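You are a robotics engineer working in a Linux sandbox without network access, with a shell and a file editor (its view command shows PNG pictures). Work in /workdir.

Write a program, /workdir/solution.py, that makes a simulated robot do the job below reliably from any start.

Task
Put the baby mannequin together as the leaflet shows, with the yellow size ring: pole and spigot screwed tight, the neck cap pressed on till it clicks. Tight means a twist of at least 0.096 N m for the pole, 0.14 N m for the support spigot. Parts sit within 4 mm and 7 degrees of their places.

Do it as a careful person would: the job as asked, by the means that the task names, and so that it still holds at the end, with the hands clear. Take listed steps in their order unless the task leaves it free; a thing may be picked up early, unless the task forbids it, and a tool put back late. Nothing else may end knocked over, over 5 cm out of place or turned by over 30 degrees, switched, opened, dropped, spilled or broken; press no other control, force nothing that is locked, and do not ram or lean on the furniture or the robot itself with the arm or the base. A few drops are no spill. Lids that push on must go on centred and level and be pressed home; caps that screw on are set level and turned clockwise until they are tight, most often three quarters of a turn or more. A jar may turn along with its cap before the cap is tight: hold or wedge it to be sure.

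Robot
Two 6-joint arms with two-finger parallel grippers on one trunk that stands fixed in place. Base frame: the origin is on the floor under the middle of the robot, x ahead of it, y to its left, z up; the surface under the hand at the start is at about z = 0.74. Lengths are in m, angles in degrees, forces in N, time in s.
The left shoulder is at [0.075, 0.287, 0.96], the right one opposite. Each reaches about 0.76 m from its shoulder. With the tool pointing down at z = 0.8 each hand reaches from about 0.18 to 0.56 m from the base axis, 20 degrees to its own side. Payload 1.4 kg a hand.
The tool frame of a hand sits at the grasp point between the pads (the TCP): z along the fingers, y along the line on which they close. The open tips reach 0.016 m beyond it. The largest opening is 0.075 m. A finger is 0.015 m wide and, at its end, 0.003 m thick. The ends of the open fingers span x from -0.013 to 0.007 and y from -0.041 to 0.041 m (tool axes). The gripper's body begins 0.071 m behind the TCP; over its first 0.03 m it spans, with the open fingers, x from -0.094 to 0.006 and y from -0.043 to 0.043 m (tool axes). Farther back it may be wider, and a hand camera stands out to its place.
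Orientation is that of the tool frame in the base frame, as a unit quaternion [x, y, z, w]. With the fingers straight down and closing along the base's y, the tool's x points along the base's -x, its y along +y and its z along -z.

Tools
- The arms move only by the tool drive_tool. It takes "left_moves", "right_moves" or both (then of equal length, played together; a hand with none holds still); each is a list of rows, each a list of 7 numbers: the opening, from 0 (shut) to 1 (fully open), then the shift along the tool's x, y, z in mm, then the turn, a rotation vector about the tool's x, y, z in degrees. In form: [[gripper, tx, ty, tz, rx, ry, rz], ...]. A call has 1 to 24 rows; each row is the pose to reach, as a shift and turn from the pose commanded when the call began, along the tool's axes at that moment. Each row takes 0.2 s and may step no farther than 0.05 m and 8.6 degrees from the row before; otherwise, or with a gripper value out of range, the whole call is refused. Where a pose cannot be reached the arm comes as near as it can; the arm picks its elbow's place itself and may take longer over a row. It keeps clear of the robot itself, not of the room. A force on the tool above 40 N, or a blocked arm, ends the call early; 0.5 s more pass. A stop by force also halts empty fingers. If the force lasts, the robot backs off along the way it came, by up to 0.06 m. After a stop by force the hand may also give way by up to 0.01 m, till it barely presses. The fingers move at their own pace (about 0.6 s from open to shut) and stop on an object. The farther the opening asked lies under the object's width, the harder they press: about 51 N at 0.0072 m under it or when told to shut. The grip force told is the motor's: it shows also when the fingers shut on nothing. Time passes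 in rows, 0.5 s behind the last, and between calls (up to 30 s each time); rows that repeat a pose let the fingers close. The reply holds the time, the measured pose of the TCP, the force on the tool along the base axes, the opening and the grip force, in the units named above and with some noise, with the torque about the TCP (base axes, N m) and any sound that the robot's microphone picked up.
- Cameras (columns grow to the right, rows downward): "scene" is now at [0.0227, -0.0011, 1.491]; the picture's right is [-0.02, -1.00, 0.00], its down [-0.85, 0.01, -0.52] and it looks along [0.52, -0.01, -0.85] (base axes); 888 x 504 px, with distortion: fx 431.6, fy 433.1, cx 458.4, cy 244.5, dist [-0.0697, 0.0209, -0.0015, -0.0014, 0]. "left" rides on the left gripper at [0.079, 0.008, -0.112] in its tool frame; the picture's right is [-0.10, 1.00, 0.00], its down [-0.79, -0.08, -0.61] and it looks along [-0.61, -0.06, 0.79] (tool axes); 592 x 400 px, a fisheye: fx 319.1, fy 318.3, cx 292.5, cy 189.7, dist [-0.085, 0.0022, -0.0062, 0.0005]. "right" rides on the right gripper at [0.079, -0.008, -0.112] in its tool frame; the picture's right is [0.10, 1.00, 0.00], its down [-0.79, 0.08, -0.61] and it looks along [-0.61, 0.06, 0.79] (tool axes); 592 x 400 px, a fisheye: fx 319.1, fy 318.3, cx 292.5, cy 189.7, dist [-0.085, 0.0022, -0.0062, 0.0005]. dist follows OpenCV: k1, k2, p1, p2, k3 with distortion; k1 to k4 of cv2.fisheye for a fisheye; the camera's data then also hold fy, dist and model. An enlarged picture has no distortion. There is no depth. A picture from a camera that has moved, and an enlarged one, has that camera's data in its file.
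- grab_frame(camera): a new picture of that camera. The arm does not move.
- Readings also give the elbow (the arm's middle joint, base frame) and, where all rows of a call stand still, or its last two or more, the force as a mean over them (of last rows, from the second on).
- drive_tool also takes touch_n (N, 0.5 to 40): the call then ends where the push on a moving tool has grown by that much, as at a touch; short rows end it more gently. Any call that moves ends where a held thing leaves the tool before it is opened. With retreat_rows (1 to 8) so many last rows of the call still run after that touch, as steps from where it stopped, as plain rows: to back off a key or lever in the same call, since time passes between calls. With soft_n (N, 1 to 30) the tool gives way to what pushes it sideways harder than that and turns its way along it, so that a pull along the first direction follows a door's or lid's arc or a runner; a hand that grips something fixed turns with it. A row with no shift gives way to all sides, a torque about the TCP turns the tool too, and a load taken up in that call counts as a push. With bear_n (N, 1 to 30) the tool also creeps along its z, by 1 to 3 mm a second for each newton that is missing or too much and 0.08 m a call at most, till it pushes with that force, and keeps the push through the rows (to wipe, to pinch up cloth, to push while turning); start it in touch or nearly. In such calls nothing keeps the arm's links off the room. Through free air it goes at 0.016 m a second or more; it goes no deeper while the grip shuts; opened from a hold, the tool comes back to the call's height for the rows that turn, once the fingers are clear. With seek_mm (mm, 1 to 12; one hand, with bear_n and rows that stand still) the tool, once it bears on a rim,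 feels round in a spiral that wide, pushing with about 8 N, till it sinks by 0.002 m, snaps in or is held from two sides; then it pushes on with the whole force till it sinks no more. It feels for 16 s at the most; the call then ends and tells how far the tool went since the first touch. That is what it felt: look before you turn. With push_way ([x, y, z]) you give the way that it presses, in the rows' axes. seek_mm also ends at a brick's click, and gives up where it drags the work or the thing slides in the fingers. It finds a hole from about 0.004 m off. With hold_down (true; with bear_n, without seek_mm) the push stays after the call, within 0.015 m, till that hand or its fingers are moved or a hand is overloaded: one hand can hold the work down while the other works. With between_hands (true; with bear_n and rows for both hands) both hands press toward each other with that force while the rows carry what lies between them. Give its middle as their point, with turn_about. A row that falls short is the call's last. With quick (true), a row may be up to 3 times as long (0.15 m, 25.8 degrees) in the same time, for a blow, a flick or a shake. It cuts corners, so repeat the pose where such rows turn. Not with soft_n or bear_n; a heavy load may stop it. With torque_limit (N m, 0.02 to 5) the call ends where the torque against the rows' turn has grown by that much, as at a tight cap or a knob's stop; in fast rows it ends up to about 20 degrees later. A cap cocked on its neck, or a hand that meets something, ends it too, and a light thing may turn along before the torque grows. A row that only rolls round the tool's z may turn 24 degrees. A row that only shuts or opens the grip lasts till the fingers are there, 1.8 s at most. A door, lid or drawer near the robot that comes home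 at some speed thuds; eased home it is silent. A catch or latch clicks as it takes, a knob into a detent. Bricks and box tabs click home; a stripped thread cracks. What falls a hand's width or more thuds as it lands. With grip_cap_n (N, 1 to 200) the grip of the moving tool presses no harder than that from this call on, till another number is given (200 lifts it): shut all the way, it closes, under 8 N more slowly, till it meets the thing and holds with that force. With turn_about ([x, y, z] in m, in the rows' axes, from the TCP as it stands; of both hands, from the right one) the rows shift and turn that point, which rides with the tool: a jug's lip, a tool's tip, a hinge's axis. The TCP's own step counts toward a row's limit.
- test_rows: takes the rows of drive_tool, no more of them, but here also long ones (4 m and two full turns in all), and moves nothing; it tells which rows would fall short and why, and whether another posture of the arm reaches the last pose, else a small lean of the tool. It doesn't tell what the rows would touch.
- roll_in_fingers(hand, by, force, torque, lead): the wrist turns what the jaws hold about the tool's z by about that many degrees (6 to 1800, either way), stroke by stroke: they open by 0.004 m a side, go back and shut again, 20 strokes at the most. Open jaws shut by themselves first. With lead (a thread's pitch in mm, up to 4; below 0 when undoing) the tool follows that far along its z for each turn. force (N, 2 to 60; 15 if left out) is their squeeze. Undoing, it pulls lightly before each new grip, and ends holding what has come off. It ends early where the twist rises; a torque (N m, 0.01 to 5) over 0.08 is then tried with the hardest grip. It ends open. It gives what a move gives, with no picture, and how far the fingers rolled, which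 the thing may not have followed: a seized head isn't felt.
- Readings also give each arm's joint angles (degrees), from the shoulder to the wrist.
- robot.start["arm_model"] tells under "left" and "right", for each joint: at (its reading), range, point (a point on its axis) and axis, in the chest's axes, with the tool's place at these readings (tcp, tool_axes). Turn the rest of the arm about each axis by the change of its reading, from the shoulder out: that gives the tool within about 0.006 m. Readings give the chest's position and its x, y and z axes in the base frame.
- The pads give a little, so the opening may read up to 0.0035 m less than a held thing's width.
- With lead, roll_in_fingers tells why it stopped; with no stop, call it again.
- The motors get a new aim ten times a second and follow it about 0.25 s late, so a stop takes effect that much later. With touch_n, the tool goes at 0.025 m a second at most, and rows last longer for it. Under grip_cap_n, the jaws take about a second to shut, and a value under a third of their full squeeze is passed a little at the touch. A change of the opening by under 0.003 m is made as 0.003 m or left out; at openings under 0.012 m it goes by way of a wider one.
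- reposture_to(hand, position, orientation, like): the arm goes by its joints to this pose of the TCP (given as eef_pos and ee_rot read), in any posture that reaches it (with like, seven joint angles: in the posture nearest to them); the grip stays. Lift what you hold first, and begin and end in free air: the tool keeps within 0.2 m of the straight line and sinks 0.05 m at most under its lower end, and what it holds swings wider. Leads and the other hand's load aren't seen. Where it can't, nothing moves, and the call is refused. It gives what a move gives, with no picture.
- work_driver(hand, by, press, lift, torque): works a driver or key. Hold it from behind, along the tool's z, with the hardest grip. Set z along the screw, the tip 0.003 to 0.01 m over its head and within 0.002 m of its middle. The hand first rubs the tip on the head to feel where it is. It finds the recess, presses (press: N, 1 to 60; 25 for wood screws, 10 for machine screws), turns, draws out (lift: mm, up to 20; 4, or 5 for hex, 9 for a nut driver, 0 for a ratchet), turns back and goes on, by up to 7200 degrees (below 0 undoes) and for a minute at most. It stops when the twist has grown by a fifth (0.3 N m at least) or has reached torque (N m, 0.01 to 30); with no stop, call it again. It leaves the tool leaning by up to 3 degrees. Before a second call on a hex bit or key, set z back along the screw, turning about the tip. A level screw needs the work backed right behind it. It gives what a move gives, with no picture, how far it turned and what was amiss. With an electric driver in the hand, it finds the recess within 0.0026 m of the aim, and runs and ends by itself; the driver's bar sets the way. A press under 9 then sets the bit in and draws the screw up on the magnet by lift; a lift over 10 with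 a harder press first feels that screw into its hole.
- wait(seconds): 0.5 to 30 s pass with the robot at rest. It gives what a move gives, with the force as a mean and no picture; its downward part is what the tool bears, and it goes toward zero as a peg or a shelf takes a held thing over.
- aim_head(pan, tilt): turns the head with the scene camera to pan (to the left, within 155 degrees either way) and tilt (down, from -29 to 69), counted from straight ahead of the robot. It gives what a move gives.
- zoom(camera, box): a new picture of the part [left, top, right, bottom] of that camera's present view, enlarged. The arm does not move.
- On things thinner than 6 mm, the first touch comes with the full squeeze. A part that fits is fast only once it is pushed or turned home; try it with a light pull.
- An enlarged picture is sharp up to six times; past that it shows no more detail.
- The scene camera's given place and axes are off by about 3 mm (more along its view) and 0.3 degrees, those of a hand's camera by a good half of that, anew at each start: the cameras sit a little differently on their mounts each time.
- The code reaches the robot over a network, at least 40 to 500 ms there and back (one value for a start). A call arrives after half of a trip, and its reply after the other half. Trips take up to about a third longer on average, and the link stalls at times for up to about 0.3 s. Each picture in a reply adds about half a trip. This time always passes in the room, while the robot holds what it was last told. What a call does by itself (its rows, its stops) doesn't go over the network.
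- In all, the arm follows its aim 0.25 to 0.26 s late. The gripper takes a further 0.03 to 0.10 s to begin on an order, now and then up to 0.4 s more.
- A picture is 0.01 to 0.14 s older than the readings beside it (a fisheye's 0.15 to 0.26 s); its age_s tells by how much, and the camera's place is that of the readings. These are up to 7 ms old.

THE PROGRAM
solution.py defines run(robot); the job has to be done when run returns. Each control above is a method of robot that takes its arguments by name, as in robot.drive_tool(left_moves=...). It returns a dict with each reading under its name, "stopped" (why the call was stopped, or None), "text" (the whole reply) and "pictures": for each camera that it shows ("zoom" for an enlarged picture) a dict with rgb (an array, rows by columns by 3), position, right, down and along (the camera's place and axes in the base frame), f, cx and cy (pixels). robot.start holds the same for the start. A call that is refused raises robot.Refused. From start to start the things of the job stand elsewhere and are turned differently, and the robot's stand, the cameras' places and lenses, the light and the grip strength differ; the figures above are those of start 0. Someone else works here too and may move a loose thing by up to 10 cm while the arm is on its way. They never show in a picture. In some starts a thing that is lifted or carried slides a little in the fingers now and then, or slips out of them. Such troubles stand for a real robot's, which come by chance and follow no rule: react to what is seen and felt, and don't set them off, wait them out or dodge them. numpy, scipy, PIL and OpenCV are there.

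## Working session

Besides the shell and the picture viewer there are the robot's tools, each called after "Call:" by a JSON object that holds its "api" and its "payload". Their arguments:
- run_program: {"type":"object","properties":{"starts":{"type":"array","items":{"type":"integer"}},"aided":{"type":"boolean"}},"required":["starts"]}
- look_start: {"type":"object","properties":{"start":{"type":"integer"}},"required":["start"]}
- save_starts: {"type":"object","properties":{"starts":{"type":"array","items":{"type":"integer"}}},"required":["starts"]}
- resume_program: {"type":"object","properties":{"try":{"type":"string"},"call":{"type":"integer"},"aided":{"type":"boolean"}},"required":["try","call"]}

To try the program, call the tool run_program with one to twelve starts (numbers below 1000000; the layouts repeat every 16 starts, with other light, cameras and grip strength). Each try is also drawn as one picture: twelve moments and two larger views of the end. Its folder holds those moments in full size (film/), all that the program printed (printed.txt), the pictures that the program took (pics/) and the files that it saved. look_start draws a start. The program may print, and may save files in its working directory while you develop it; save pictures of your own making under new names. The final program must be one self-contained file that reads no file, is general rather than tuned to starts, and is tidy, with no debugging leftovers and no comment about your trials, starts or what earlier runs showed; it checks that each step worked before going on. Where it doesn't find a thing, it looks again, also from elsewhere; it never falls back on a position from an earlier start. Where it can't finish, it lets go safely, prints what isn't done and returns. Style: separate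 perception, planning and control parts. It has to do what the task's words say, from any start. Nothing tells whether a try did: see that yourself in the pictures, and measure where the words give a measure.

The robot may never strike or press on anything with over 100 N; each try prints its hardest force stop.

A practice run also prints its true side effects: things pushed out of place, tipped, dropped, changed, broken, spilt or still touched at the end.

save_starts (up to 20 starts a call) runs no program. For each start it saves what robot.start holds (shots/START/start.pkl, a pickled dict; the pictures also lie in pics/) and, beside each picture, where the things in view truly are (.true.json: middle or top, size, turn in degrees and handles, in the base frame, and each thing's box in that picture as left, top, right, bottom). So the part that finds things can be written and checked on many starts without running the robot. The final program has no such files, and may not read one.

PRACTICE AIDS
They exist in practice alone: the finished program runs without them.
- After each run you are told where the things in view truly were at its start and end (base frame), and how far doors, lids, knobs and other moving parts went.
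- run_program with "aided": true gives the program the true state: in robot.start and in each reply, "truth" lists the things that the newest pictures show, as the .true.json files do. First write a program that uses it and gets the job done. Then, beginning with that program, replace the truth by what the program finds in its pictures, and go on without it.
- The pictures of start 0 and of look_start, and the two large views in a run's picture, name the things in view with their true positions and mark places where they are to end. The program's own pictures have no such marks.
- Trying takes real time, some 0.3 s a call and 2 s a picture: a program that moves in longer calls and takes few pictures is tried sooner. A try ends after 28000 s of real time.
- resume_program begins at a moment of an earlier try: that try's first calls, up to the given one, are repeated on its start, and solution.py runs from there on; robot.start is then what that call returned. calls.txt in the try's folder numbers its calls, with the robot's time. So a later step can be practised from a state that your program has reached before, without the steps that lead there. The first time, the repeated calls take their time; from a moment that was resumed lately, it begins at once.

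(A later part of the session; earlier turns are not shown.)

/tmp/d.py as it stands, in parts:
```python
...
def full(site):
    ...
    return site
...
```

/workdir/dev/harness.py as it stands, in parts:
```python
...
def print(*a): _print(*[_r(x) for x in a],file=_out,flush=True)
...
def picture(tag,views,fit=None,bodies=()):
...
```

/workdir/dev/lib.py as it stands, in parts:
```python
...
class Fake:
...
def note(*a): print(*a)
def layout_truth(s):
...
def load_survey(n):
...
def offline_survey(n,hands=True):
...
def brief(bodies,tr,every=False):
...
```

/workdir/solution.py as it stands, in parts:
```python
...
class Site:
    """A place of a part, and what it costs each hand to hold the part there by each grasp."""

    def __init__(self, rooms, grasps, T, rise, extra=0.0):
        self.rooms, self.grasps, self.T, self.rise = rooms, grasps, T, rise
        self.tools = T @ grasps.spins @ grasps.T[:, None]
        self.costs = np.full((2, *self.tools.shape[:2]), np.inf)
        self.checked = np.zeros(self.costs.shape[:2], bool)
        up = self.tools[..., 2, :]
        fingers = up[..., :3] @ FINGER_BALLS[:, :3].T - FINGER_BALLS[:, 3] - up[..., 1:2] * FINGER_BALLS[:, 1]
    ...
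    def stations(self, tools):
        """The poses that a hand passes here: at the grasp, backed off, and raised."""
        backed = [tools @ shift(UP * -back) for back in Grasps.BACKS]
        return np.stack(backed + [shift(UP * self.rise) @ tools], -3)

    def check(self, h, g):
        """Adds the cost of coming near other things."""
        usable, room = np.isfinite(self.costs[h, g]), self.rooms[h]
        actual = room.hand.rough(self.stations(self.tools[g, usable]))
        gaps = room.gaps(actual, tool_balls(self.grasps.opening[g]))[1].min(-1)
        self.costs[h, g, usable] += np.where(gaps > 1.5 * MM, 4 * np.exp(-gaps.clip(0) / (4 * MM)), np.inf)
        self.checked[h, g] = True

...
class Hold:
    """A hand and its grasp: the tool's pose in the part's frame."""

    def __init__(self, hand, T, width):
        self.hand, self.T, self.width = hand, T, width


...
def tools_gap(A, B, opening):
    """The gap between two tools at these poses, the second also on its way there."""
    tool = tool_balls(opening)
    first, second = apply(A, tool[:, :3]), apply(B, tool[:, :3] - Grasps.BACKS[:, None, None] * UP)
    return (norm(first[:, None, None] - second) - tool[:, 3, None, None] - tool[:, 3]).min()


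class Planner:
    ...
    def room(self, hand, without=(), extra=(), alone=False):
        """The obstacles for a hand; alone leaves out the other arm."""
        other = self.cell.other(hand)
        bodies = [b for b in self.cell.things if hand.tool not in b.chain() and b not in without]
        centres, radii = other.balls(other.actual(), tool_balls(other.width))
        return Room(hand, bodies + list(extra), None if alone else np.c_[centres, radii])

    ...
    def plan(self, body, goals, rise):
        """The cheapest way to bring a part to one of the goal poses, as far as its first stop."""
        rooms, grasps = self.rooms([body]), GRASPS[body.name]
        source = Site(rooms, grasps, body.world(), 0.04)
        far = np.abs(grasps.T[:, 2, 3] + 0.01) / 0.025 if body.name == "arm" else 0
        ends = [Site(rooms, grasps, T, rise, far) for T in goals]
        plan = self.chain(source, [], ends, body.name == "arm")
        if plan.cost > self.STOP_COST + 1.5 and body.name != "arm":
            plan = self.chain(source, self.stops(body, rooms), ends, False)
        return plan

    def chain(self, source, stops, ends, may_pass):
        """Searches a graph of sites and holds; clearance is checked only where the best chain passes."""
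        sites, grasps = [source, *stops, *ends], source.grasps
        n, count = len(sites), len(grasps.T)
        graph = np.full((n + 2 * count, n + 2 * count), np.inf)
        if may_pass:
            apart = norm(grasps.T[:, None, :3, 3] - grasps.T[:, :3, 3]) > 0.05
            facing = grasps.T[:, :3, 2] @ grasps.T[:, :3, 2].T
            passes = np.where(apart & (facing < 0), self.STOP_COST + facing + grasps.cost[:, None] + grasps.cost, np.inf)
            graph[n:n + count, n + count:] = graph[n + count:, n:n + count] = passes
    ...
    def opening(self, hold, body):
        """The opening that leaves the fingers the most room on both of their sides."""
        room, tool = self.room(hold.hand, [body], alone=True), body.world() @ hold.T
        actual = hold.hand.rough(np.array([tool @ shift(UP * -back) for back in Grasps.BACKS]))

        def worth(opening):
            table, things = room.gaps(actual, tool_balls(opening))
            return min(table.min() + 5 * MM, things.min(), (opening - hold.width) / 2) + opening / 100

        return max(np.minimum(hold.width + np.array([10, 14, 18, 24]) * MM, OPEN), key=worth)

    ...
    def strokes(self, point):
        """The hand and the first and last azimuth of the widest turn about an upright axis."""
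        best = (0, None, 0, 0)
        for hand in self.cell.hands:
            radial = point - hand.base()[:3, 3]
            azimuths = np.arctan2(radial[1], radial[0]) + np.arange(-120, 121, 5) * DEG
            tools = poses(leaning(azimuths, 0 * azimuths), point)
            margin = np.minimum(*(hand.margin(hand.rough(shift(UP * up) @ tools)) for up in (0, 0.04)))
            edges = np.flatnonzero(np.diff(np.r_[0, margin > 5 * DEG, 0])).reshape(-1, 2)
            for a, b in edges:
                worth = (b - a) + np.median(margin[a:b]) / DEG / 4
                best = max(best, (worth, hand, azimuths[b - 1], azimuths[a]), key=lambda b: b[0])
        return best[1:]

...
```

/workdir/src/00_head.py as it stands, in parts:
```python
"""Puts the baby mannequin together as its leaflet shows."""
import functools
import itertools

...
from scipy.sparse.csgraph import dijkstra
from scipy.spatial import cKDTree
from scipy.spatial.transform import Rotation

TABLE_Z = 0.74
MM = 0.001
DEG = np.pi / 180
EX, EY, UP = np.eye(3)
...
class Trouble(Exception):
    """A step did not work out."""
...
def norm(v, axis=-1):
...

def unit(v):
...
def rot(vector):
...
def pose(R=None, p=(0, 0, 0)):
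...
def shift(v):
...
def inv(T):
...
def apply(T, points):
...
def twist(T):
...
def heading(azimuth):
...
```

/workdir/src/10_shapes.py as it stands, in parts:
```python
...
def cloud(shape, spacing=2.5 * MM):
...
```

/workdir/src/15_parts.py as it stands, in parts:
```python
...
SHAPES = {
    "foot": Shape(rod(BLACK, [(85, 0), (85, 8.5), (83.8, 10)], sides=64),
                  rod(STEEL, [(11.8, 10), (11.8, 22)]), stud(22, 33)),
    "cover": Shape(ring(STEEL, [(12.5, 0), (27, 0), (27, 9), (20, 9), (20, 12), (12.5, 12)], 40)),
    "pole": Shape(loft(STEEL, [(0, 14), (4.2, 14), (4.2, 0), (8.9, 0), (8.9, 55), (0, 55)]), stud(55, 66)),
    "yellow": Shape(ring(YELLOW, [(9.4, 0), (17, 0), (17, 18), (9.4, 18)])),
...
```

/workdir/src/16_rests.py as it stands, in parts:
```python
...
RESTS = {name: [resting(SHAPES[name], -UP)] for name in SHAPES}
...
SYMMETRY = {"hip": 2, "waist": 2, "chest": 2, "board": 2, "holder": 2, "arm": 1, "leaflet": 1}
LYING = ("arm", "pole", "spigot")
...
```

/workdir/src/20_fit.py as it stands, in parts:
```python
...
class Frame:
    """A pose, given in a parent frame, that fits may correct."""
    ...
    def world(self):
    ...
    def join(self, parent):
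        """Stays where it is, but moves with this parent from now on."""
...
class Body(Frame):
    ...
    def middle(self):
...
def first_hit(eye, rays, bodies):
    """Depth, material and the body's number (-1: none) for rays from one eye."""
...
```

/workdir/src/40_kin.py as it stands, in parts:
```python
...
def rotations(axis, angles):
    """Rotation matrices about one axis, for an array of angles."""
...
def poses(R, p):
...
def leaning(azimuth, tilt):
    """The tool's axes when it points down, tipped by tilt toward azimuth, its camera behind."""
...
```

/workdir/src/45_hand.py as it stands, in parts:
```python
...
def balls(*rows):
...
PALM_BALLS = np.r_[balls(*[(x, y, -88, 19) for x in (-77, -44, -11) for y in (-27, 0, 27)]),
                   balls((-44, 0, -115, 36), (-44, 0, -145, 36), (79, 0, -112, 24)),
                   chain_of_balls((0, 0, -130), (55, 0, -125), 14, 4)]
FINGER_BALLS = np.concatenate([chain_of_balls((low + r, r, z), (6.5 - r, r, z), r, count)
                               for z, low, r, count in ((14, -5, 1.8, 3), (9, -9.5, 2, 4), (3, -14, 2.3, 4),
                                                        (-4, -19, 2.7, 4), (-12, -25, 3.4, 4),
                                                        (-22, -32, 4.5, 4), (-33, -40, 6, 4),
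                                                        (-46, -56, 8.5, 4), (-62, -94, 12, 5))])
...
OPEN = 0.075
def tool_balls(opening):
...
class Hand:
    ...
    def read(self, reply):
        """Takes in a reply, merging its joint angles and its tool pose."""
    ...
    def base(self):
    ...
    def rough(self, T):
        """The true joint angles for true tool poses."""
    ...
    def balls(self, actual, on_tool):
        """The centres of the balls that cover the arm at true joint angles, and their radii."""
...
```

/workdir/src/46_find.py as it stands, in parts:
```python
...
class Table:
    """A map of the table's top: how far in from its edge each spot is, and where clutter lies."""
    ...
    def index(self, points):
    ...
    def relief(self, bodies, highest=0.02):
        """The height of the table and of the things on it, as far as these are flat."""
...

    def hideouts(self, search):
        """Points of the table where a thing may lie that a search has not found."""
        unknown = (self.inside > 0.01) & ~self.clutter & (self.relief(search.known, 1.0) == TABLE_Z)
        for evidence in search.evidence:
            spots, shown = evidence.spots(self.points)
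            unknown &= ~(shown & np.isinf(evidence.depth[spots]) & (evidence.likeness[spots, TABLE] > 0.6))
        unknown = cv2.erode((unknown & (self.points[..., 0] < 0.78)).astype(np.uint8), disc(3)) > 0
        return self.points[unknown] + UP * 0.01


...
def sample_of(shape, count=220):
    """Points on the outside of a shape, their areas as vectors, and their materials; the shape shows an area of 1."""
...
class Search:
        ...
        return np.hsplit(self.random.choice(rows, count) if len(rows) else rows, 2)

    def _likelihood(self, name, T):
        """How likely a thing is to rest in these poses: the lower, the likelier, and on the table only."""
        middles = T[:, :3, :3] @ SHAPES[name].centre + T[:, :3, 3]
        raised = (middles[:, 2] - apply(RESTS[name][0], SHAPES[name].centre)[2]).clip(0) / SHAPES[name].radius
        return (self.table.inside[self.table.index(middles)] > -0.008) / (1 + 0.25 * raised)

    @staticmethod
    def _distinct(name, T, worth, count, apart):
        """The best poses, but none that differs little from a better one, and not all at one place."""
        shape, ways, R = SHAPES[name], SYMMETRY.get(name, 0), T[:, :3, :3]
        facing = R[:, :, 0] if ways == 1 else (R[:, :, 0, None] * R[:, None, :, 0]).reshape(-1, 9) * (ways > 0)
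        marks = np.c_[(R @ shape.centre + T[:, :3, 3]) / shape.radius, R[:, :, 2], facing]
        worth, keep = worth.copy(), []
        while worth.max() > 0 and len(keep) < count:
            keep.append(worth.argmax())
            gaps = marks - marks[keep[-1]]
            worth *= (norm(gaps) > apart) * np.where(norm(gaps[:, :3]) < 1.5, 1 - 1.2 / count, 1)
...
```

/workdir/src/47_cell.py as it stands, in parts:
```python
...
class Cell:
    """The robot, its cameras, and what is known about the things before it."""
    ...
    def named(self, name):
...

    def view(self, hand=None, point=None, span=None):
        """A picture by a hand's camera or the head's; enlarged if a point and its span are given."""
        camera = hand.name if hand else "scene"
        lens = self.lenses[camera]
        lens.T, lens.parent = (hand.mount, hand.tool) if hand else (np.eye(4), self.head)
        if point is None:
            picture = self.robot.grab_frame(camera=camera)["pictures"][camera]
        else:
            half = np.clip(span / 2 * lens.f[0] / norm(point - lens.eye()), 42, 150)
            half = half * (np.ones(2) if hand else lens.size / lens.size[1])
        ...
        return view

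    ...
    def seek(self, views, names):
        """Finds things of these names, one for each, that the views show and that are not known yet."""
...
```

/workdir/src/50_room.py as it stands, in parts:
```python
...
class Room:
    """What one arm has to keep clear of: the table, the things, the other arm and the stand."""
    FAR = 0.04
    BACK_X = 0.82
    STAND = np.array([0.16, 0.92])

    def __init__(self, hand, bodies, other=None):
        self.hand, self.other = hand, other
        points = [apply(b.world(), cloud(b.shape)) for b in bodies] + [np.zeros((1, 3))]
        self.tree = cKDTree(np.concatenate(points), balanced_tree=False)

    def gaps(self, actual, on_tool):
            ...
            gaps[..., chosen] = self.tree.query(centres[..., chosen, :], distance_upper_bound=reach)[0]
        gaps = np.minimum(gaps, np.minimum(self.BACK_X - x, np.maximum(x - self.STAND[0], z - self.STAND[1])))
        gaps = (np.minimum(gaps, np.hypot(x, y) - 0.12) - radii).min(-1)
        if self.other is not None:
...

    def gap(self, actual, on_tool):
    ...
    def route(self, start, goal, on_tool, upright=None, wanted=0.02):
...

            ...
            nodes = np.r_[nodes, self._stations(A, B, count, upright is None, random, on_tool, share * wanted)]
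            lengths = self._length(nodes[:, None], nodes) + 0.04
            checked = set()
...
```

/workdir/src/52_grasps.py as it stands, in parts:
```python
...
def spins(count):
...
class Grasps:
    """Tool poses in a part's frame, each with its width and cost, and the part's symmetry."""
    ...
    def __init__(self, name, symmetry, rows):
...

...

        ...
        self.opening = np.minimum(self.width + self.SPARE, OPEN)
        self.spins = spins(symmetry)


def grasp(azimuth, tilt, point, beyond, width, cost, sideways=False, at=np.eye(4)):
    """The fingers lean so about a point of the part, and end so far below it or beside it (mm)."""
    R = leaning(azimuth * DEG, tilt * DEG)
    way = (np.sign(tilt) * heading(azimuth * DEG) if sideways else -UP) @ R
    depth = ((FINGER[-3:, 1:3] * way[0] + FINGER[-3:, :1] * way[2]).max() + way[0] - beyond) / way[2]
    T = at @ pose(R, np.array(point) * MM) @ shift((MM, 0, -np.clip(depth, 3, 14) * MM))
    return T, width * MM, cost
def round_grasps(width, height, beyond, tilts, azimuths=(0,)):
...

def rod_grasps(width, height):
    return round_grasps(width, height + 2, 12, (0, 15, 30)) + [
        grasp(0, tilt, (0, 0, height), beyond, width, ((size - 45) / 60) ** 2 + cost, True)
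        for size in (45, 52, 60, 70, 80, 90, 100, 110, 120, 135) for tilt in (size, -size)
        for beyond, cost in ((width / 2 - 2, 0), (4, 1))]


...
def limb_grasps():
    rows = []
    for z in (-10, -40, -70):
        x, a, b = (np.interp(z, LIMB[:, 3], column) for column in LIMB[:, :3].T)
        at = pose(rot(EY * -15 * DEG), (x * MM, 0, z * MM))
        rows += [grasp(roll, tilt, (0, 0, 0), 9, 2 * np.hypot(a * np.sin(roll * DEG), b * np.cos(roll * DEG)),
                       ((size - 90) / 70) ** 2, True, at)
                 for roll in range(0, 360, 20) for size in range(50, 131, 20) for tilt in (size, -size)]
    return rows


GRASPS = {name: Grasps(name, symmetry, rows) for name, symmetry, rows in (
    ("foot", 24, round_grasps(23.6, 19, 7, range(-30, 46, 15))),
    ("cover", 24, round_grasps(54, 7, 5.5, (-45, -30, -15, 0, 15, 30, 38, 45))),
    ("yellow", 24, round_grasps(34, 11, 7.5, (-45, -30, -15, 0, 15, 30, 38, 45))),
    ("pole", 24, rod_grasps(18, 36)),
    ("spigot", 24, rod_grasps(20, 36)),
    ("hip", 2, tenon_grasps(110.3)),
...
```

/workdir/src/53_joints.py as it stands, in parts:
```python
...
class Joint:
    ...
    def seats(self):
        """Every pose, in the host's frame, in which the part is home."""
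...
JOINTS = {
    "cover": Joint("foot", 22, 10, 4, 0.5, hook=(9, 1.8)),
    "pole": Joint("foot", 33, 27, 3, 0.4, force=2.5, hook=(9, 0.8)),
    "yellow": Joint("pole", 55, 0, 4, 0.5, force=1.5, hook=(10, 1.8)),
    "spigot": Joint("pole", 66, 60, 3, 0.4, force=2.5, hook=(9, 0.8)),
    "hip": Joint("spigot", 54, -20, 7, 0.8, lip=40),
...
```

```bash
cd /workdir && export OMP_NUM_THREADS=1 OPENBLAS_NUM_THREADS=1 && cp -r src /tmp/src_old && mkdir -p dev/known && cat > dev/mkknown.py <<'E'
exec(open('/workdir/dev/lib.py').read())
for n in map(int,sys.argv[1:]):
    tr=layout_truth(n%16);t0=time.time();c,views=offline_survey(n)
    c.things=[b for b in c.things if b.name not in LYING];k=len(c.things);names=list(c.LARGE+c.SMALL)
    for b in c.things[1:]: names.remove(b.name)
    left,hide=c.seek(views,names)
    print(n,brief(c.things[k:],tr),left,len(hide),round(time.time()-t0),flush=True)
    pickle.dump(([(b.name,b.T) for b in c.things],{k:v for k,v in vars(c.table).items() if k!='points'},[(h.errors,h.mount) for h in c.hands],c.head.T),open(f'/workdir/dev/known/{n%16}.pkl','wb'))
E
(python dev/mkknown.py 32 33 34 35 36 37 38 39 > /tmp/d1.txt 2>&1 &  python dev/mkknown.py 40 41 42 43 44 45 46 47 > /tmp/d2.txt 2>&1; wait); cat /tmp/d1.txt /tmp/d2.txt | cut -c1-220
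```

```text
32  | arm 84 88 636 e6,-0 t1 y3 | pole 72 60 647 e6,-1 t-0 | spigot 75 54 602 e5,-1 t-2 | arm 82 82 450 e6,1 t-1 y-2 (4) [] 790 37
33  | arm 77 85 612 e2,1 t0 y-1 | spigot 78 49 630 e3,-1 t1 | arm 83 80 383 e2,-0 t1 y-9 | pole 59 56 746 e2,-1 t-4 (4) [] 871 46
34  | arm 82 78 470 e1,-0 t2 y-4 | spigot 78 52 513 e2,-0 t-1 | pole 76 55 534 e0,1 t-1 | arm 80 77 589 e1,0 t-1 y-2 (4) [] 1212 30
35  | arm 79 87 692 e8,1 t-1 y-2 | spigot 76 57 616 e7,-1 t-1 | arm 70 62 253 e8,-1 t1 y-4 | pole 61 32 501 e18,3 t12 (4) [] 1489 38
36  | arm 79 87 658 e5,0 t-1 y-1 | pole 74 65 520 e5,1 t1 | spigot 81 43 683 e7,-0 t-0 | arm 77 80 688 e6,0 t2 y-48 (4) [] 1195 36
37  | arm 83 86 676 e3,-0 t-0 y5 | spigot 76 48 582 e4,-1 t-1 | pole 68 48 608 e3,1 t0 | arm 84 80 536 e2,-1 t1 y20 (4) [] 962 36
38  | arm 83 85 512 e3,1 t-1 y-2 | pole 60 52 632 e3,-1 t3 | spigot 76 23 567 e2,-0 t-0 | arm 80 86 460 e1,-1 t0 y-1 (4) [] 1510 37
39  | arm 76 80 699 e5,-0 t-1 y-2 | spigot 78 65 743 e4,-1 t-0 | pole 77 56 500 e3,-0 t1 | arm 78 88 505 e4,1 t-0 y-1 (4) [] 1801 37
40  | arm 83 71 701 e3,0 t1 y1 | spigot 70 45 524 e4,0 t-3 | pole 63 42 744 e11,1 t5 (3) ['arm'] 985 34
41  | arm 82 81 566 e10,1 t0 y1 | pole 69 59 655 e9,0 t1 | spigot 65 63 620 e10,-1 t1 | arm 78 77 520 e9,1 t0 y-1 (4) [] 1414 35
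42  | arm 76 72 650 e8,0 t1 y-2 | spigot 75 36 537 e7,-0 t0 | arm 78 75 501 e6,0 t-0 y2 | pole 73 39 544 e7,-1 t-1 (4) [] 909 39
43  | arm 79 89 519 e4,0 t-1 y-1 | spigot 75 48 506 e5,-2 t-0 | arm 74 82 629 e2,1 t-1 y2 | pole 72 29 357 e5,-2 t-1 (4) [] 626 43
44  | arm 73 87 591 e5,1 t1 y-4 | spigot 76 61 590 e5,-1 t-0 | arm 73 85 508 e5,0 t-0 y1 | pole 57 53 313 e5,8 t18 (4) [] 1514 46
45  | arm 80 82 554 e6,-0 t1 y-18 | pole 68 56 698 e3,2 t-2 | spigot 71 40 683 e5,-1 t-1 | arm 75 74 468 e5,0 t1 y-9 (4) [] 936 34
46  | arm 83 77 640 e3,-0 t1 y-4 | spigot 73 53 346 e3,-2 t1 | arm 63 63 560 e4,-1 t-2 y-3 | pole 69 41 568 e3,-1 t-4 (4) [] 1866 41
47  | arm 81 86 631 e1,-0 t1 y6 | spigot 76 74 491 e1,-1 t-2 | pole 73 47 561 e1,1 t1 | arm 77 87 563 e2,-0 t1 y-3 (4) [] 701 37
```

```bash
cd /workdir && python - <<'E'
import re
def sub(path,a,b,count=1):
    s=open(path).read();assert a in s,(path,a);open(path,'w').write(s.replace(a,b,count))
sub('src/00_head.py','import functools\n','import copy\nimport functools\n')
sub('src/00_head.py','from scipy.spatial import cKDTree\n','from scipy.spatial import cKDTree\nfrom scipy.spatial.distance import cdist\n')
sub('src/46_find.py','''    def hideouts(self, search):''','''    def unknown_heights(self):
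        """How high things of unknown shape may reach: on the clutter and beside the table."""
        beside = (self.inside < 0.02) & (self.points[..., 0] > self.points[self.inside > 0, 0].min() + 0.09)
        return np.where(beside & (self.inside < -0.01), TABLE_Z + 0.12, (self.clutter | beside) * (TABLE_Z + 0.04))

    def spare(self, bodies):
        """How far each spot is from these things, from the clutter and from the edge."""
        free = (self.relief(bodies, 1.0) == TABLE_Z) & ~self.clutter
        return np.minimum(self.CELL * cv2.distanceTransform(free.astype(np.uint8), cv2.DIST_L2, 5), self.inside + 0.01)

    def hideouts(self, search):''')
sub('src/45_hand.py','balls((-44, 0, -115, 36), (-44, 0, -145, 36), (79, 0, -112, 24))','balls((-44, 0, -115, 36), (-44, 0, -145, 36), (83, 0, -117, 22))')
s=open('src/50_room.py').read()
s=s.replace('''    BACK_X = 0.82
''','').replace('''    def __init__(self, hand, bodies, other=None):
        self.hand, self.other = hand, other
''','''    def __init__(self, hand, table, bodies, other=None):
        self.hand, self.table, self.other = hand, table, other
        self.heights = table.unknown_heights()
''').replace('''        gaps = np.minimum(gaps, np.minimum(self.BACK_X - x, np.maximum(x - self.STAND[0], z - self.STAND[1])))
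''','''        gaps = np.minimum(gaps, z - self.heights[self.table.index(centres)])
        gaps = np.minimum(gaps, np.maximum(x - self.STAND[0], z - self.STAND[1]))
''').replace("lengths = self._length(nodes[:, None], nodes) + 0.04","lengths = cdist(nodes * self.LEVERS, nodes * self.LEVERS) + 0.04").replace('''    @staticmethod
    def _length(a, b):
        return norm((a - b) * (0.5, 0.5, 0.45, 0.25, 0.2, 0.15))''','''    def _length(self, a, b):
        return norm((a - b) * self.LEVERS)''').replace('''    STAND = np.array([0.16, 0.92])
''','''    STAND = np.array([0.16, 0.92])
    LEVERS = np.array([0.5, 0.5, 0.45, 0.25, 0.2, 0.15])
''')
open('src/50_room.py','w').write(s)
sub('src/52_grasps.py','''        self.spins = spins(symmetry)
''','''        self.spins = spins(symmetry)

    def including(self, T, width):
        """The same with one more grasp at the end."""
        more = copy.copy(self)
        more.T, more.width, more.cost = np.r_[self.T, [T]], np.r_[self.width, width], np.r_[self.cost, 0]
        more.opening = np.minimum(more.width + self.SPARE, OPEN)
        return more
''')
sub('src/52_grasps.py','''def rod_grasps(width, height):
    return round_grasps(width, height + 2, 12, (0, 15, 30)) + [
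        grasp(0, tilt, (0, 0, height), beyond, width, ((size - 45) / 60) ** 2 + cost, True)
        for size in (45, 52, 60, 70, 80, 90, 100, 110, 120, 135) for tilt in (size, -size)
        for beyond, cost in ((width / 2 - 2, 0), (4, 1))]
''','''def side_grasps(width, height, sizes, cost=0.0):
    return [grasp(0, tilt, (0, 0, height), beyond, width, ((size - 45) / 60) ** 2 + cost + shallow, True)
            for size in sizes for tilt in (size, -size) for beyond, shallow in ((width / 2 - 2, 0), (4, 1))]


def rod_grasps(width, length, butt):
    """From the top or the side near the top end; else by the butt, or between the two ends."""
    across = [pose(rot(EX * way * np.pi / 2), UP * length / 2 * MM) for way in (1, -1)]
    return (round_grasps(width, 38, 12, (0, 15, 30))
            + side_grasps(width, 36, (45, 52, 60, 70, 80, 90, 100, 110, 120, 135))
            + side_grasps(butt, 12, (45, 60, 90, 120, 135), 1.0)
            + [(T @ shift((MM, 0, -depth * MM)), length * MM, 2.0 + depth / 20) for T in across for depth in (10, 12.5)])
''')
sub('src/52_grasps.py','''    for z in (-10, -40, -70):
''','''    for z, cost in ((10, 1), (-10, 0), (-40, 0), (-70, 0), (-92, 1)):
''')
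sub('src/52_grasps.py','''        rows += [grasp(roll, tilt, (0, 0, 0), 9, 2 * np.hypot(a * np.sin(roll * DEG), b * np.cos(roll * DEG)),
                       ((size - 90) / 70) ** 2, True, at)
                 for roll in range(0, 360, 20) for size in range(50, 131, 20) for tilt in (size, -size)]''','''        rows += [grasp(roll, tilt, (0, 0, 0), beyond, 2 * np.hypot(a * np.sin(roll * DEG), b * np.cos(roll * DEG)),
                       ((size - 90) / 70) ** 2 + cost + shallow, True, at)
                 for roll in range(0, 360, 15) for size in range(36, 145, 18) for tilt in (size, -size)
                 for beyond, shallow in ((9, 0), (4, 1.5))]''')
sub('src/52_grasps.py','rod_grasps(18, 36)','rod_grasps(18, 66, 18)')
sub('src/52_grasps.py','rod_grasps(20, 36)','rod_grasps(20, 54, 26.8)')
E
cat > src/55_plans.py <<'E'

# ======================================================================================
# Planning: which hand takes a part, how, and by which stops and hand-overs
# ======================================================================================

class Site:
    """A place of a part, and what it costs each hand to hold the part there by each grasp."""

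    def __init__(self, rooms, grasps, T, rise=0.04, extra=0.0):
        self.rooms, self.grasps, self.T, self.rise = rooms, grasps, T, rise
        self.tools = T @ grasps.spins @ grasps.T[:, None]
        self.costs = np.full((2, *self.tools.shape[:2]), np.inf)
        self.checked = np.zeros(self.costs.shape[:2], bool)
        up = self.tools[..., 2, :]
        fingers = up[..., :3] @ FINGER_BALLS[:, :3].T - FINGER_BALLS[:, 3] - up[..., 1:2] * FINGER_BALLS[:, 1]
        fingers -= np.abs(up[..., 1:2]) * (grasps.opening[:, None, None] / 2 + FINGER_BALLS[:, 1])
        palm = up[..., :3] @ PALM_BALLS[:, :3].T - PALM_BALLS[:, 3]
        clear = np.minimum(fingers.min(-1), palm.min(-1) - 3 * MM) + up[..., 3] > TABLE_Z + 0.5 * MM
        for costs, room in zip(self.costs, rooms):
            margin = room.hand.margin(room.hand.rough(self.stations(self.tools[clear]))).min(-1)
            costs[clear] = np.where(margin > 2 * DEG, 4 * np.exp(-margin / (6 * DEG)), np.inf)
        self.costs += (grasps.cost / 2 + extra)[:, None]

    def stations(self, tools):
        """The poses that a hand passes here: at the grasp, backed off, and raised."""
        backed = [tools @ shift(UP * -back) for back in Grasps.BACKS]
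        return np.stack(backed + [shift(UP * self.rise) @ tools], -3)

    def check(self, h, g):
        """Adds the cost of coming near other things."""
        usable, room = np.isfinite(self.costs[h, g]), self.rooms[h]
        actual = room.hand.rough(self.stations(self.tools[g, usable]))
        gaps = room.gaps(actual, tool_balls(self.grasps.opening[g]))[1].min(-1)
        self.costs[h, g, usable] += np.where(gaps > 1.5 * MM, 4 * np.exp(-gaps.clip(0) / (4 * MM)), np.inf)
        self.checked[h, g] = True

    def least(self):
        """The cost of the best way to hold the part here."""
        while True:
            h, g, _ = np.unravel_index(self.costs.argmin(), self.costs.shape)
            if self.checked[h, g] or np.isinf(self.costs.min()):
                return self.costs.min()
            self.check(h, g)

    def shun(self, h, T, cost):
        """Makes the tool poses near this one dearer."""
        near = norm(self.tools[..., :3, 3] - T[:3, 3]) < 0.02
        self.costs[h] += np.where(near & ((self.tools[..., :3, :3] * T[:3, :3]).sum((-1, -2)) > 2.9), cost, 0)

    def only(self, h):
        """The part is in this hand already, by the last of the grasps."""
        self.costs[:], self.checked[:] = np.inf, True
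        self.costs[h, -1, 0] = 0

    def spin(self, h, g):
        return self.grasps.spins[self.costs[h, g].argmin()]


class Hold:
    """A hand and its grasp: the tool's pose in the part's frame."""

    def __init__(self, hand, T, width):
        self.hand, self.T, self.width = hand, T, width


class Plan:
    """The holds by which a part gets to the goal: one of the poses asked for, or else a stop on the table."""

    def __init__(self, cost=np.inf, holds=(), goal=None, final=False):
        self.cost, self.holds, self.goal, self.final = cost, holds, goal, final


def tools_gap(A, B, opening):
    """The gap between two tools at these poses, the second also on its way there."""
    tool = tool_balls(opening)
    first, second = apply(A, tool[:, :3]), apply(B, tool[:, :3] - Grasps.BACKS[:, None, None] * UP)
    return (norm(first[:, None, None] - second) - tool[:, 3, None, None] - tool[:, 3]).min()


class Planner:
    STOP_COST, HARD = 3.5, 5.0

    def __init__(self, cell):
        self.cell = cell
        self.failures = []
        random = np.random.default_rng(0)
        self.in_air = poses(Rotation.random(12000, random).as_matrix(),
                            random.uniform((0.33, -0.4, 0.86), (0.55, 0.4, 1.15), (12000, 3)))

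    def room(self, hand, without=(), alone=False):
        """The obstacles for a hand; alone leaves out the other arm."""
        other = self.cell.other(hand)
        bodies = [b for b in self.cell.things if hand.tool not in b.chain() and b not in without]
        centres, radii = other.balls(other.actual(), tool_balls(other.width))
        return Room(hand, self.cell.table, bodies, None if alone else np.c_[centres, radii])

    def rooms(self, without=()):
        return [self.room(hand, without, True) for hand in self.cell.hands]

    def site(self, rooms, grasps, T, *more):
        site = Site(rooms, grasps, T, *more)
        for hand, tool in self.failures:
            site.shun(self.cell.hands.index(hand), tool, 1.5)
        return site

    def free_places(self, body, count=6, away=None):
        """Poses in which a part can rest on the table, near both hands and with room round it."""
        table, foot = self.cell.table, self.cell.named("foot")[0]
        spare = table.spare([b for b in self.cell.things if b is not body and not self.cell.holder_of(b)])
        spots = np.mgrid[0.34:0.64:0.01, -0.5:0.5:0.01, 0:1].reshape(3, -1).T
        plain = body.name not in LYING + tuple(SYMMETRY)
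        rests = (spins(1 if plain else 12)[:, None] @ np.array(RESTS[body.name][::2])).reshape(-1, 4, 4)
        rims = [apply(T, cloud(body.shape, body.shape.radius / 3)) for T in rests]
        room = np.array([spare[table.index(spots[:, None] + rim)].min(1) for rim in rims])
        worth = room.max(0).clip(0, 0.06) + room.mean(0).clip(0, 0.06) - 0.25 * norm(spots - (0.43, 0, 0))
        worth[(room.max(0) < 0.012) | (table.inside[table.index(spots)] < 0.05)] = -np.inf
        worth -= 0.03 * (norm((spots - foot.middle())[:, :2]) < 0.13 + body.shape.radius)
        if away is not None:
            worth[norm((spots - away)[:, :2]) < 0.12 + body.shape.radius] = -np.inf
        places = []
        for _ in range(count):
            i = worth.argmax()
            if np.isfinite(worth[i]):
                places += list(shift(spots[i] + MM * UP) @ rests[room[:, i] > max(0.01, 0.5 * room[:, i].max())])
                worth[norm(spots - spots[i]) < 0.09] = -np.inf
        return places

    def foot_place(self, foot):
        """A pose of the foot where the hands can work much better on it than now, if there is one."""
        table, here = self.cell.table, foot.world()[:3, 3]
        spots = here + np.mgrid[-0.2:0.1:0.005, -0.2:0.2:0.005, 0:1].reshape(3, -1).T
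        spare = table.spare([b for b in self.cell.things if b is not foot])[table.index(spots)] - foot.shape.radius
        near, far = np.sort([norm((spots - hand.base()[:3, 3])[:, :2]) for hand in self.cell.hands], 0)
        worth = spare.clip(0, 0.03) - 2 * (near - 0.43).clip(0) - 0.4 * (far - 0.45).clip(0) - 0.04 * norm(spots - here)
        best = np.where(spare > 0.007, worth, -np.inf).argmax()
        if spare[best] > 0.007 and worth[best] > worth[norm(spots - here).argmin()] + 0.02:
            return shift(spots[best] - here + MM * UP) @ foot.world()
        return None

    def plan(self, body, goals, rise=0.04, stops=True):
        """The cheapest way to bring a part to one of the goal poses, as far as its first stop."""
        rooms, grasps, hand = self.rooms([body]), GRASPS[body.name], self.cell.holder_of(body)
        if hand:
            grasps = grasps.including(inv(body.T), hand.width + 2 * MM)
        source = self.site(rooms, grasps, body.world())
        if hand:
            source.only(self.cell.hands.index(hand))
        if np.isinf(source.least()) or not len(goals):
            return Plan()
        limb = body.name == "arm"
        unsteady = grasps.cost / 2 + np.abs(grasps.T[:, 2, 3] + 0.01) / 0.025 * limb
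        ends = [self.site(rooms, grasps, T, rise, unsteady * stops) for T in goals]
        plan = self.chain(source, [], ends, limb and stops)
        if stops and plan.cost > self.STOP_COST + (7 if limb else 1.5):
            places = self.free_places(body, 2 if limb else 6)
            plan = self.chain(source, [self.site(rooms, grasps, T) for T in places], ends, limb)
        return plan

    def chain(self, source, stops, ends, may_pass):
        """Searches a graph of sites and holds; clearance is checked only where the best chain passes."""
        sites, grasps, hands = [source, *stops, *ends], source.grasps, self.cell.hands
        reached = np.array([np.isfinite(site.costs).any(-1) for site in sites])
        h, g = np.nonzero(reached[0] | reached[-len(ends):].any(0))
        n, held = len(sites), grasps.T[g]
        graph = np.full((n + len(g), n + len(g)), np.inf)
        if may_pass:
            facing = held[:, :3, 2] @ held[:, :3, 2].T
            fit = (cdist(held[:, :3, 3], held[:, :3, 3]) > 0.045) & (facing < 0.1) & (h[:, None] != h)
            graph[n:, n:] = np.where(fit, self.STOP_COST + facing + grasps.cost[g, None] + grasps.cost[g], np.inf)

        def enter(s):
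            costs = sites[s].costs[h, g].min(-1) + 1e-3
            graph[n:, s] = costs + self.STOP_COST * (s <= len(stops))
            graph[s, n:] = costs if s <= len(stops) else np.inf

        def sound(s, node):
            way = h[node - n], g[node - n]
            if sites[s].checked[way]:
                return True
            sites[s].check(*way)
            enter(s)
            return False

        def passable(a, b):
            first, second = (Hold(hands[h[k - n]], held[k - n], 0) for k in (a, b))
            if tools_gap(first.T, second.T, OPEN) > 0.012 and self.meeting(first, second, source.rooms) is not None:
                return True
            alike = [(np.abs(held - hold.T).max((1, 2)) < 0.05) & (h == h[k - n]) for hold, k in ((first, a), (second, b))]
            graph[n:, n:][np.ix_(*alike)] += 0.5
            graph[a, b] = np.inf
            return False

        for s in range(n):
            enter(s)
        for _ in range(1500):
            totals, before = dijkstra(graph, indices=0, return_predecessors=True)
            path = [n - len(ends) + totals[n - len(ends):n].argmin()]
            if not np.isfinite(totals[path[0]]):
                break
            while path[0]:
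                path.insert(0, before[path[0]])
            steps = list(zip(path, path[1:]))
            if (all([sound(*sorted(step)) for step in steps if min(step) < n])
                    and all(passable(*step) for step in steps if min(step) >= n)):
                ways = [(h[k - n], g[k - n]) for k in itertools.takewhile(lambda k: k >= n, path[1:])]
                site, spin = sites[path[len(ways) + 1]], source.spin(*ways[0])
                holds = [Hold(hands[i], spin @ grasps.T[k], grasps.width[k]) for i, k in ways]
                return Plan(totals[path[-1]], holds, site.T @ site.spin(*ways[-1]) @ inv(spin), site in ends)
        return Plan()

    def meeting(self, first, second, rooms):
        """A pose of a part in free air where it can pass from one hold to the other, if there is one."""
        tools = [(hold.hand, hold.T @ shift(UP * -back)) for back in (0, 0.06) for hold in (first, second)]
        places, margins = self.in_air, np.full(len(self.in_air), np.inf)
        for hand, T in tools:
            margins = np.minimum(margins, hand.margin(hand.rough(places @ T)))
            places, margins = places[margins > 5 * DEG], margins[margins > 5 * DEG]
        if not len(places):
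            return None
        postures = [(hand, hand.rough(places @ T)) for hand, T in tools]
        gaps = np.min([rooms[self.cell.hands.index(hand)].gap(q, PALM_BALLS) for hand, q in postures], 0)
        (a, r), (b, s) = (hand.balls(q, PALM_BALLS) for hand, q in postures[:2])
        gaps = np.minimum(gaps, (norm(a[:, :, None] - b[:, None]) - r[:, None] - s).min((1, 2)))
        body = np.min([room.tree.query(places[:, :3, 3])[0] for room in rooms], 0) - 0.11
        worth = np.min([gaps / 0.04, body / 0.02, margins / (20 * DEG)], 0)
        best = (worth - (places[:, 2, 3] - TABLE_Z)).argmax()
        return places[best] if worth[best] > 0.35 else None

    def hindrance(self, body):
        """A loose part that has to be moved before this one can be taken, if there is one."""
        def cost(*others):
            return self.site(self.rooms([body, *others]), GRASPS[body.name], body.world()).least()

        near = [b for b in self.cell.things if b.name in JOINTS and b.parent is None and b is not body
                and norm(b.middle() - body.middle()) < 0.2 + b.shape.radius]
        near.sort(key=lambda b: norm(b.middle() - body.middle()))
        eye = body.middle() + 3 * UP
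        owners = first_hit(eye, unit(apply(body.world(), sample_of(body.shape)[0]) - eye), [body] + near)[2]
        covered = np.bincount(owners[owners > 0] - 1, minlength=len(near)) / len(owners)
        if covered.max(initial=0) > 0.12:
            return near[covered.argmax()]
        now = cost()
        if now > self.HARD and cost(*near) < now - 2:
            groups = [(b,) for b in near] + list(itertools.combinations(near, 2)) + [near]
            return next(group[0] for group in groups if cost(*group) < now - 2)
        return None

    def drag(self, body):
        """For a ring out of reach: a hand, its pose with the fingertips in the hole, and the shift to make."""
        table, rooms, T = self.cell.table, self.rooms([body]), body.world()
        spare = table.spare([b for b in self.cell.things if b is not body])
        way = np.linspace(0, 1, 6)[:, None]
        tip = apply(T, UP * (body.shape.corners[:, 2].max() - 4 * MM))
        angles = np.mgrid[-60:61:10, 30:71:5, -110:111:20].reshape(3, -1) * DEG
        R = leaning(angles[0], angles[1]) @ rotations(UP, angles[2])
        tools = poses(R, tip) @ shift(UP * -0.015)
        offers = []
        for move in [heading(a * DEG) * length for a in range(90, 271, 15) for length in (0.05, 0.08)]:
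            cost = self.site(rooms, GRASPS[body.name], shift(move) @ T).least()
            if spare[table.index(tip + move * way[1:])].min() < body.shape.radius or np.isinf(cost):
                continue
            stations = np.stack([shift(move * t) @ tools for t in way] + [tools @ shift(UP * -Grasps.BACKS[-1])], 1)
            for room in rooms:
                actual = room.hand.rough(stations)
                margin = room.hand.margin(actual).min(1)
                usable = np.flatnonzero(margin > 2 * DEG)
                if len(usable):
                    low, gaps = (a.min(1) for a in room.gaps(actual[usable], tool_balls(0)))
                    costs = 4 * np.exp(-margin[usable] / (6 * DEG)) + 4 * np.exp(-gaps / (6 * MM)) + angles[1, usable]
                    costs[(gaps < 3 * MM) | (low < 3 * MM)] = np.inf
                    offers.append((cost + costs.min() + 5 * norm(move), room.hand, tools[usable[costs.argmin()]], move))
        best = min(offers, key=lambda offer: offer[0], default=[np.inf])
        return best[1:] if np.isfinite(best[0]) else None

    def opening(self, hold, body):
        """The opening that leaves the fingers the most room on both of their sides."""
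        room, tool = self.room(hold.hand, [body], alone=True), body.world() @ hold.T
        actual = hold.hand.rough(np.array([tool @ shift(UP * -back) for back in Grasps.BACKS]))
        actual = np.where(np.isfinite(actual), actual, hold.hand.actual())

        def worth(opening):
            table, things = room.gaps(actual, tool_balls(opening))
            return min(table.min() + 5 * MM, things.min(), (opening - hold.width) / 2) + opening / 100

        return max(np.minimum(hold.width + np.array([10, 14, 18, 24]) * MM, OPEN), key=worth)

    def strokes(self, body, point):
        """The hand and the first and last azimuth of the widest turn about an upright axis."""
        best = (0, None, 0, 0)
        for room in self.rooms(body.chain()):
            hand, radial = room.hand, point - room.hand.base()[:3, 3]
            azimuths = np.arctan2(radial[1], radial[0]) + np.arange(-120, 121, 5) * DEG
            actual = hand.rough(poses(leaning(azimuths, 0 * azimuths), point + UP * [[[0]], [[0.025]]]))
            margin = hand.margin(actual).min(0)
            usable = margin > 4 * DEG
            usable[usable] = room.gaps(actual[0, usable], tool_balls(0.042))[1] > 8 * MM
            for a, b in np.flatnonzero(np.diff(np.r_[0, usable, 0])).reshape(-1, 2):
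                worth = (b - a) + np.median(margin[a:b]) / DEG / 4
                best = max(best, (worth, hand, azimuths[b - 1], azimuths[a]), key=lambda offer: offer[0])
        if best[2] - best[3] < 40 * DEG:
            raise Trouble(f"no hand can turn the {body.name}")
        return best[1:]
E
python - <<'E'
s=open('/workdir/src/47_cell.py').read()
s=s.replace('''    def view(self, hand=None''','''    def holder_of(self, body):
        return next((hand for hand in self.hands if hand.tool in body.chain()), None)

    def view(self, hand=None''',1)
open('/workdir/src/47_cell.py','w').write(s)
E
cat >> dev/lib.py <<'E'
def known_cell(L):
    things,table,hands,head=pickle.load(open(f'/workdir/dev/known/{L}.pkl','rb'));s=load_survey(32+L);c=Cell(Fake(s['start']))
    c.things=[Body(n,SHAPES[n],T) for n,T in things];c.head=Frame(head);c.table=t=Table.__new__(Table);vars(t).update(table)
    t.points=np.dstack([np.moveaxis(np.indices(t.SIZE),0,-1)*t.CELL+t.CORNER,np.full(t.SIZE,TABLE_Z)])
    for h,(e,m) in zip(c.hands,hands): h.errors,h.mount=e,m;h.read(s['parked'])
    return c
E
cat > dev/dry.py <<'E'
exec(open('/workdir/dev/lib.py').read())
def dry(c):
    p=Planner(c);N=lambda n:c.named(n)[0];out=[]
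    def bring(b,goals,rise=.04,stops=True,depth=0):
        for k in range(7):
            o=p.hindrance(b) if depth<2 else None
            if o:
                out.append(f'[aside {o.name}');ok=bring(o,p.free_places(o,3,b.middle()),.04,False,depth+1);out.append(']')
                if ok: continue
            pl=p.plan(b,goals,rise,stops)
            if pl.goal is None:
                d=p.drag(b) if b.name in('cover','yellow') else None
                if d is None: out.append(f'***FAIL src {p.site(p.rooms([b]),GRASPS[b.name],b.world()).least():.1f}');return False
                out.append(f'drag {d[0].name[0]} {d[2][:2]} t{np.degrees(np.arccos(-d[1][2,2])):.0f}');b.T=shift(d[2])@b.T;continue
            out.append(f'{pl.cost:.1f}'+''.join(m.hand.name[0].upper() for m in pl.holds)+('' if pl.final else ','));b.T=pl.goal
            if pl.final: return True
        out.append('***LOOP')
    f=N('foot');T=p.foot_place(f)
    if T is not None: out.append(f'foot {f.T[:2,3]}->{T[:2,3]}');bring(f,[T],.04,False)
    out.append(f'r{[round(float(norm((f.T-h.base())[:2,3])),2) for h in c.hands]}')
    for n in ('cover','pole','yellow','spigot','hip','waist','chest','arm','arm','neck','cap'):
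        bs=[b for b in c.named(n) if b.parent is None];j=JOINTS[n];host=N(j.host);t=time.time()
        if not bs: out.append(f'| {n} missing');continue
        b=bs[0];seats=j.seats() if n=='arm' else j.seat[None]
        if n=='arm': seats=[x for x in seats if not any(o.parent and np.allclose(o.T,x) for o in c.named(n))]
        if n=='hip': seats=[inv(host.world())@pose(rot(UP*np.pi/2),apply(host.world(),j.seat[:3,3]))]
        out.append('| '+n);ok=bring(b,[host.world()@x for x in seats],j.travel+(.075 if n=='hip' else .02))
        b.T=min(j.seats(),key=lambda x:norm(twist(inv(host.world()@x)@b.T))) if ok and n=='arm' else seats[0];b.parent=host
        if n in('pole','spigot'):
            b.T=shift(-UP*.005)@b.T;h,a,z=p.strokes(b,apply(b.world(),(0,0,.04)));out.append(f's{h.name[0]}{(a-z)/DEG:.0f}')
        if time.time()-t>8: out.append(f'({time.time()-t:.0f}s)')
    return ' '.join(out)
if __name__=='__main__':
    for L in map(int,sys.argv[1:]): print(L,dry(known_cell(L)),flush=True)
E
export OMP_NUM_THREADS=1 OPENBLAS_NUM_THREADS=1; time (timeout 550 python dev/dry.py 0 1 2 3 4 5 6 7 > /tmp/d1.txt 2>&1 & timeout 550 python dev/dry.py 8 9 10 11 12 13 14 15 > /tmp/d2.txt 2>&1; wait); cat /tmp/d1.txt /tmp/d2.txt
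```

```text
0 foot [0.403 0.008]->[ 0.388 -0.012] 0.1R r[0.45, 0.43] | cover 2.3R | pole 0.6R sr235 | yellow 1.0R | spigot 5.5R, 0.1L sr235 | hip 0.6L | waist 0.6L | chest 1.2L | arm 1.3L | arm 9.8RLR | neck 1.4R | cap 1.5R
1 r[0.4, 0.55] | cover 2.3L | pole 7.6R, 0.0R sl235 | yellow [aside arm 0.1R ] 2.2R | spigot 3.3R sl235 | hip 0.4L | waist ***FAIL src inf | chest 1.0L | arm 5.9LR | arm 3.9RL | neck 1.6L | cap 5.1R, 1.5L
2 foot [0.522 0.112]->[0.472 0.127] 0.1L r[0.43, 0.59] | cover 2.4L | pole 0.4L sl230 | yellow 1.3L | spigot 3.9R, 0.1L sl230 | hip 0.4L | waist 0.5L | chest 1.2L | arm 7.8RLR | arm 4.6RL | neck 5.0R, 1.4L | cap 5.6R, 1.5L
3 r[0.44, 0.64] | cover 2.2L | pole 0.4R sl235 | yellow 1.5L | spigot 1.7L sl235 | hip 0.4L | waist 0.4L | chest 1.2L | arm 3.1LR | arm 5.8RL | neck 8.9R, 1.5L | cap 1.6L
4 foot [0.496 0.133]->[0.441 0.138] 0.1L r[0.43, 0.58] | cover ***FAIL src inf | pole 5.7L, 0.3L sl235 | yellow 1.0L | spigot 2.4L sl235 | hip 0.4L | waist 0.4L | chest 1.1L | arm 3.7LR | arm 8.8RL | neck 5.3R, 1.5L | cap 5.1R, 1.6L
5 foot [0.503 0.122]->[0.463 0.122] 0.1L r[0.43, 0.57] | cover 2.3L | pole 0.9L sl235 | yellow 2.2L | spigot 6.5R, 0.1R sl235 | hip 0.4L | waist 0.4L | chest 1.5L | arm 3.5RL | arm 0.5R | neck 6.9R, 1.7L | cap 5.3R, 1.7L
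6 foot [0.506 0.154]->[0.396 0.164] 0.1L r[0.36, 0.58] | cover 2.6L | pole 3.0R sl235 | yellow 1.9L | spigot 3.0L sl235 | hip 0.3L | waist 0.4L | chest 0.9L | arm 3.7RL | arm ***FAIL src inf | neck 2.8L | cap 4.8R, 1.3L
7 foot [0.562 0.176]->[0.482 0.126] 0.3L r[0.46, 0.59] | cover 3.1R | pole 2.6L sl235 | yellow drag r [-0.035 -0.035] t60 2.2R (13s) | spigot 1.0L sl85 | hip 0.5L | waist 0.6L | chest 1.3L | arm 4.9RL | arm ***FAIL src inf | neck 5.1R, 1.6L | cap 5.3R, 1.7L
8 foot [0.482 0.012]->[0.427 0.057] 0.2L r[0.43, 0.51] | cover drag l [-0.077  0.021] t60 3.8L (19s) | pole 0.2L sl235 | yellow 1.3R | spigot 7.0R, 0.1L sl235 | hip 0.4L | waist 0.6L | chest 1.1L | arm 0.1R | arm missing | neck 3.0R | cap 2.4R
9 foot [0.507 0.054]->[0.467 0.174] 0.3L r[0.43, 0.62] | cover 4.6L | pole 6.4R, 0.1L sl235 | yellow 1.0L | spigot 0.4L sl235 | hip 0.3L | waist 4.2L, 0.4L | chest 1.1L | arm 0.4R | arm 9.5R, 5.6L | neck 1.6L | cap 5.1R, 1.5L
10 foot [0.475 0.117]->[0.41  0.092] 0.1L r[0.41, 0.52] | cover 2.8L | pole 2.3R sl230 | yellow 2.8R | spigot 3.1R sl230 | hip 0.4L | waist 1.0L | chest 1.0L | arm 5.6RL | arm 11.7RL | neck 6.0R, 2.5L | cap 3.1R
11 r[0.43, 0.46] | cover 2.4R | pole ***FAIL src inf sl235 | yellow 1.1R | spigot 1.7R sl235 | hip 0.5L | waist 1.1L | chest 1.1L | arm 7.1RL | arm 14.8R, 10.2L, 4.7L (8s) | neck 1.6R | cap 1.6R
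12 foot [0.51 0.23]->[0.485 0.18 ] 0.1L r[0.43, 0.63] | cover 2.3L | pole [aside arm 0.4R ] 2.8R sl230 | yellow 1.4L | spigot 0.4L sl230 | hip 0.3L | waist 4.1L, 0.4L | chest 1.1L | arm 7.0RL | arm 8.8RL | neck 1.5L | cap 5.2R, 1.5L
13 foot [0.554 0.121]->[0.474 0.161] 0.3L r[0.43, 0.62] | cover 2.3L | pole 0.6L sl195 | yellow 1.7L | spigot 5.1R, 0.2L sl230 | hip 0.4L | waist 0.8L | chest 1.3L | arm 10.9R, 0.3R | arm 7.2RL | neck 1.5L | cap 5.2R, 1.6L
14 r[0.42, 0.61] | cover 3.2R | pole 1.2R sl235 | yellow 1.9R | spigot ***FAIL src inf sl235 | hip 0.3L | waist 1.5L | chest 1.0L | arm 3.0R | arm 17.0R, 7.5RL | neck 1.3L | cap 3.1L
15 foot [0.455 0.018]->[ 0.39  -0.017] 0.2L r[0.47, 0.43] | cover 4.1R | pole 4.3R, 0.2L sr235 | yellow 1.0R | spigot 0.4L sr235 | hip 0.6L | waist 0.8L | chest 1.3L | arm 7.2RLR | arm 11.0L, 0.7L | neck 1.4R | cap 1.5R
real	1m20.676s
user	2m23.865s
sys	0m1.433s
```

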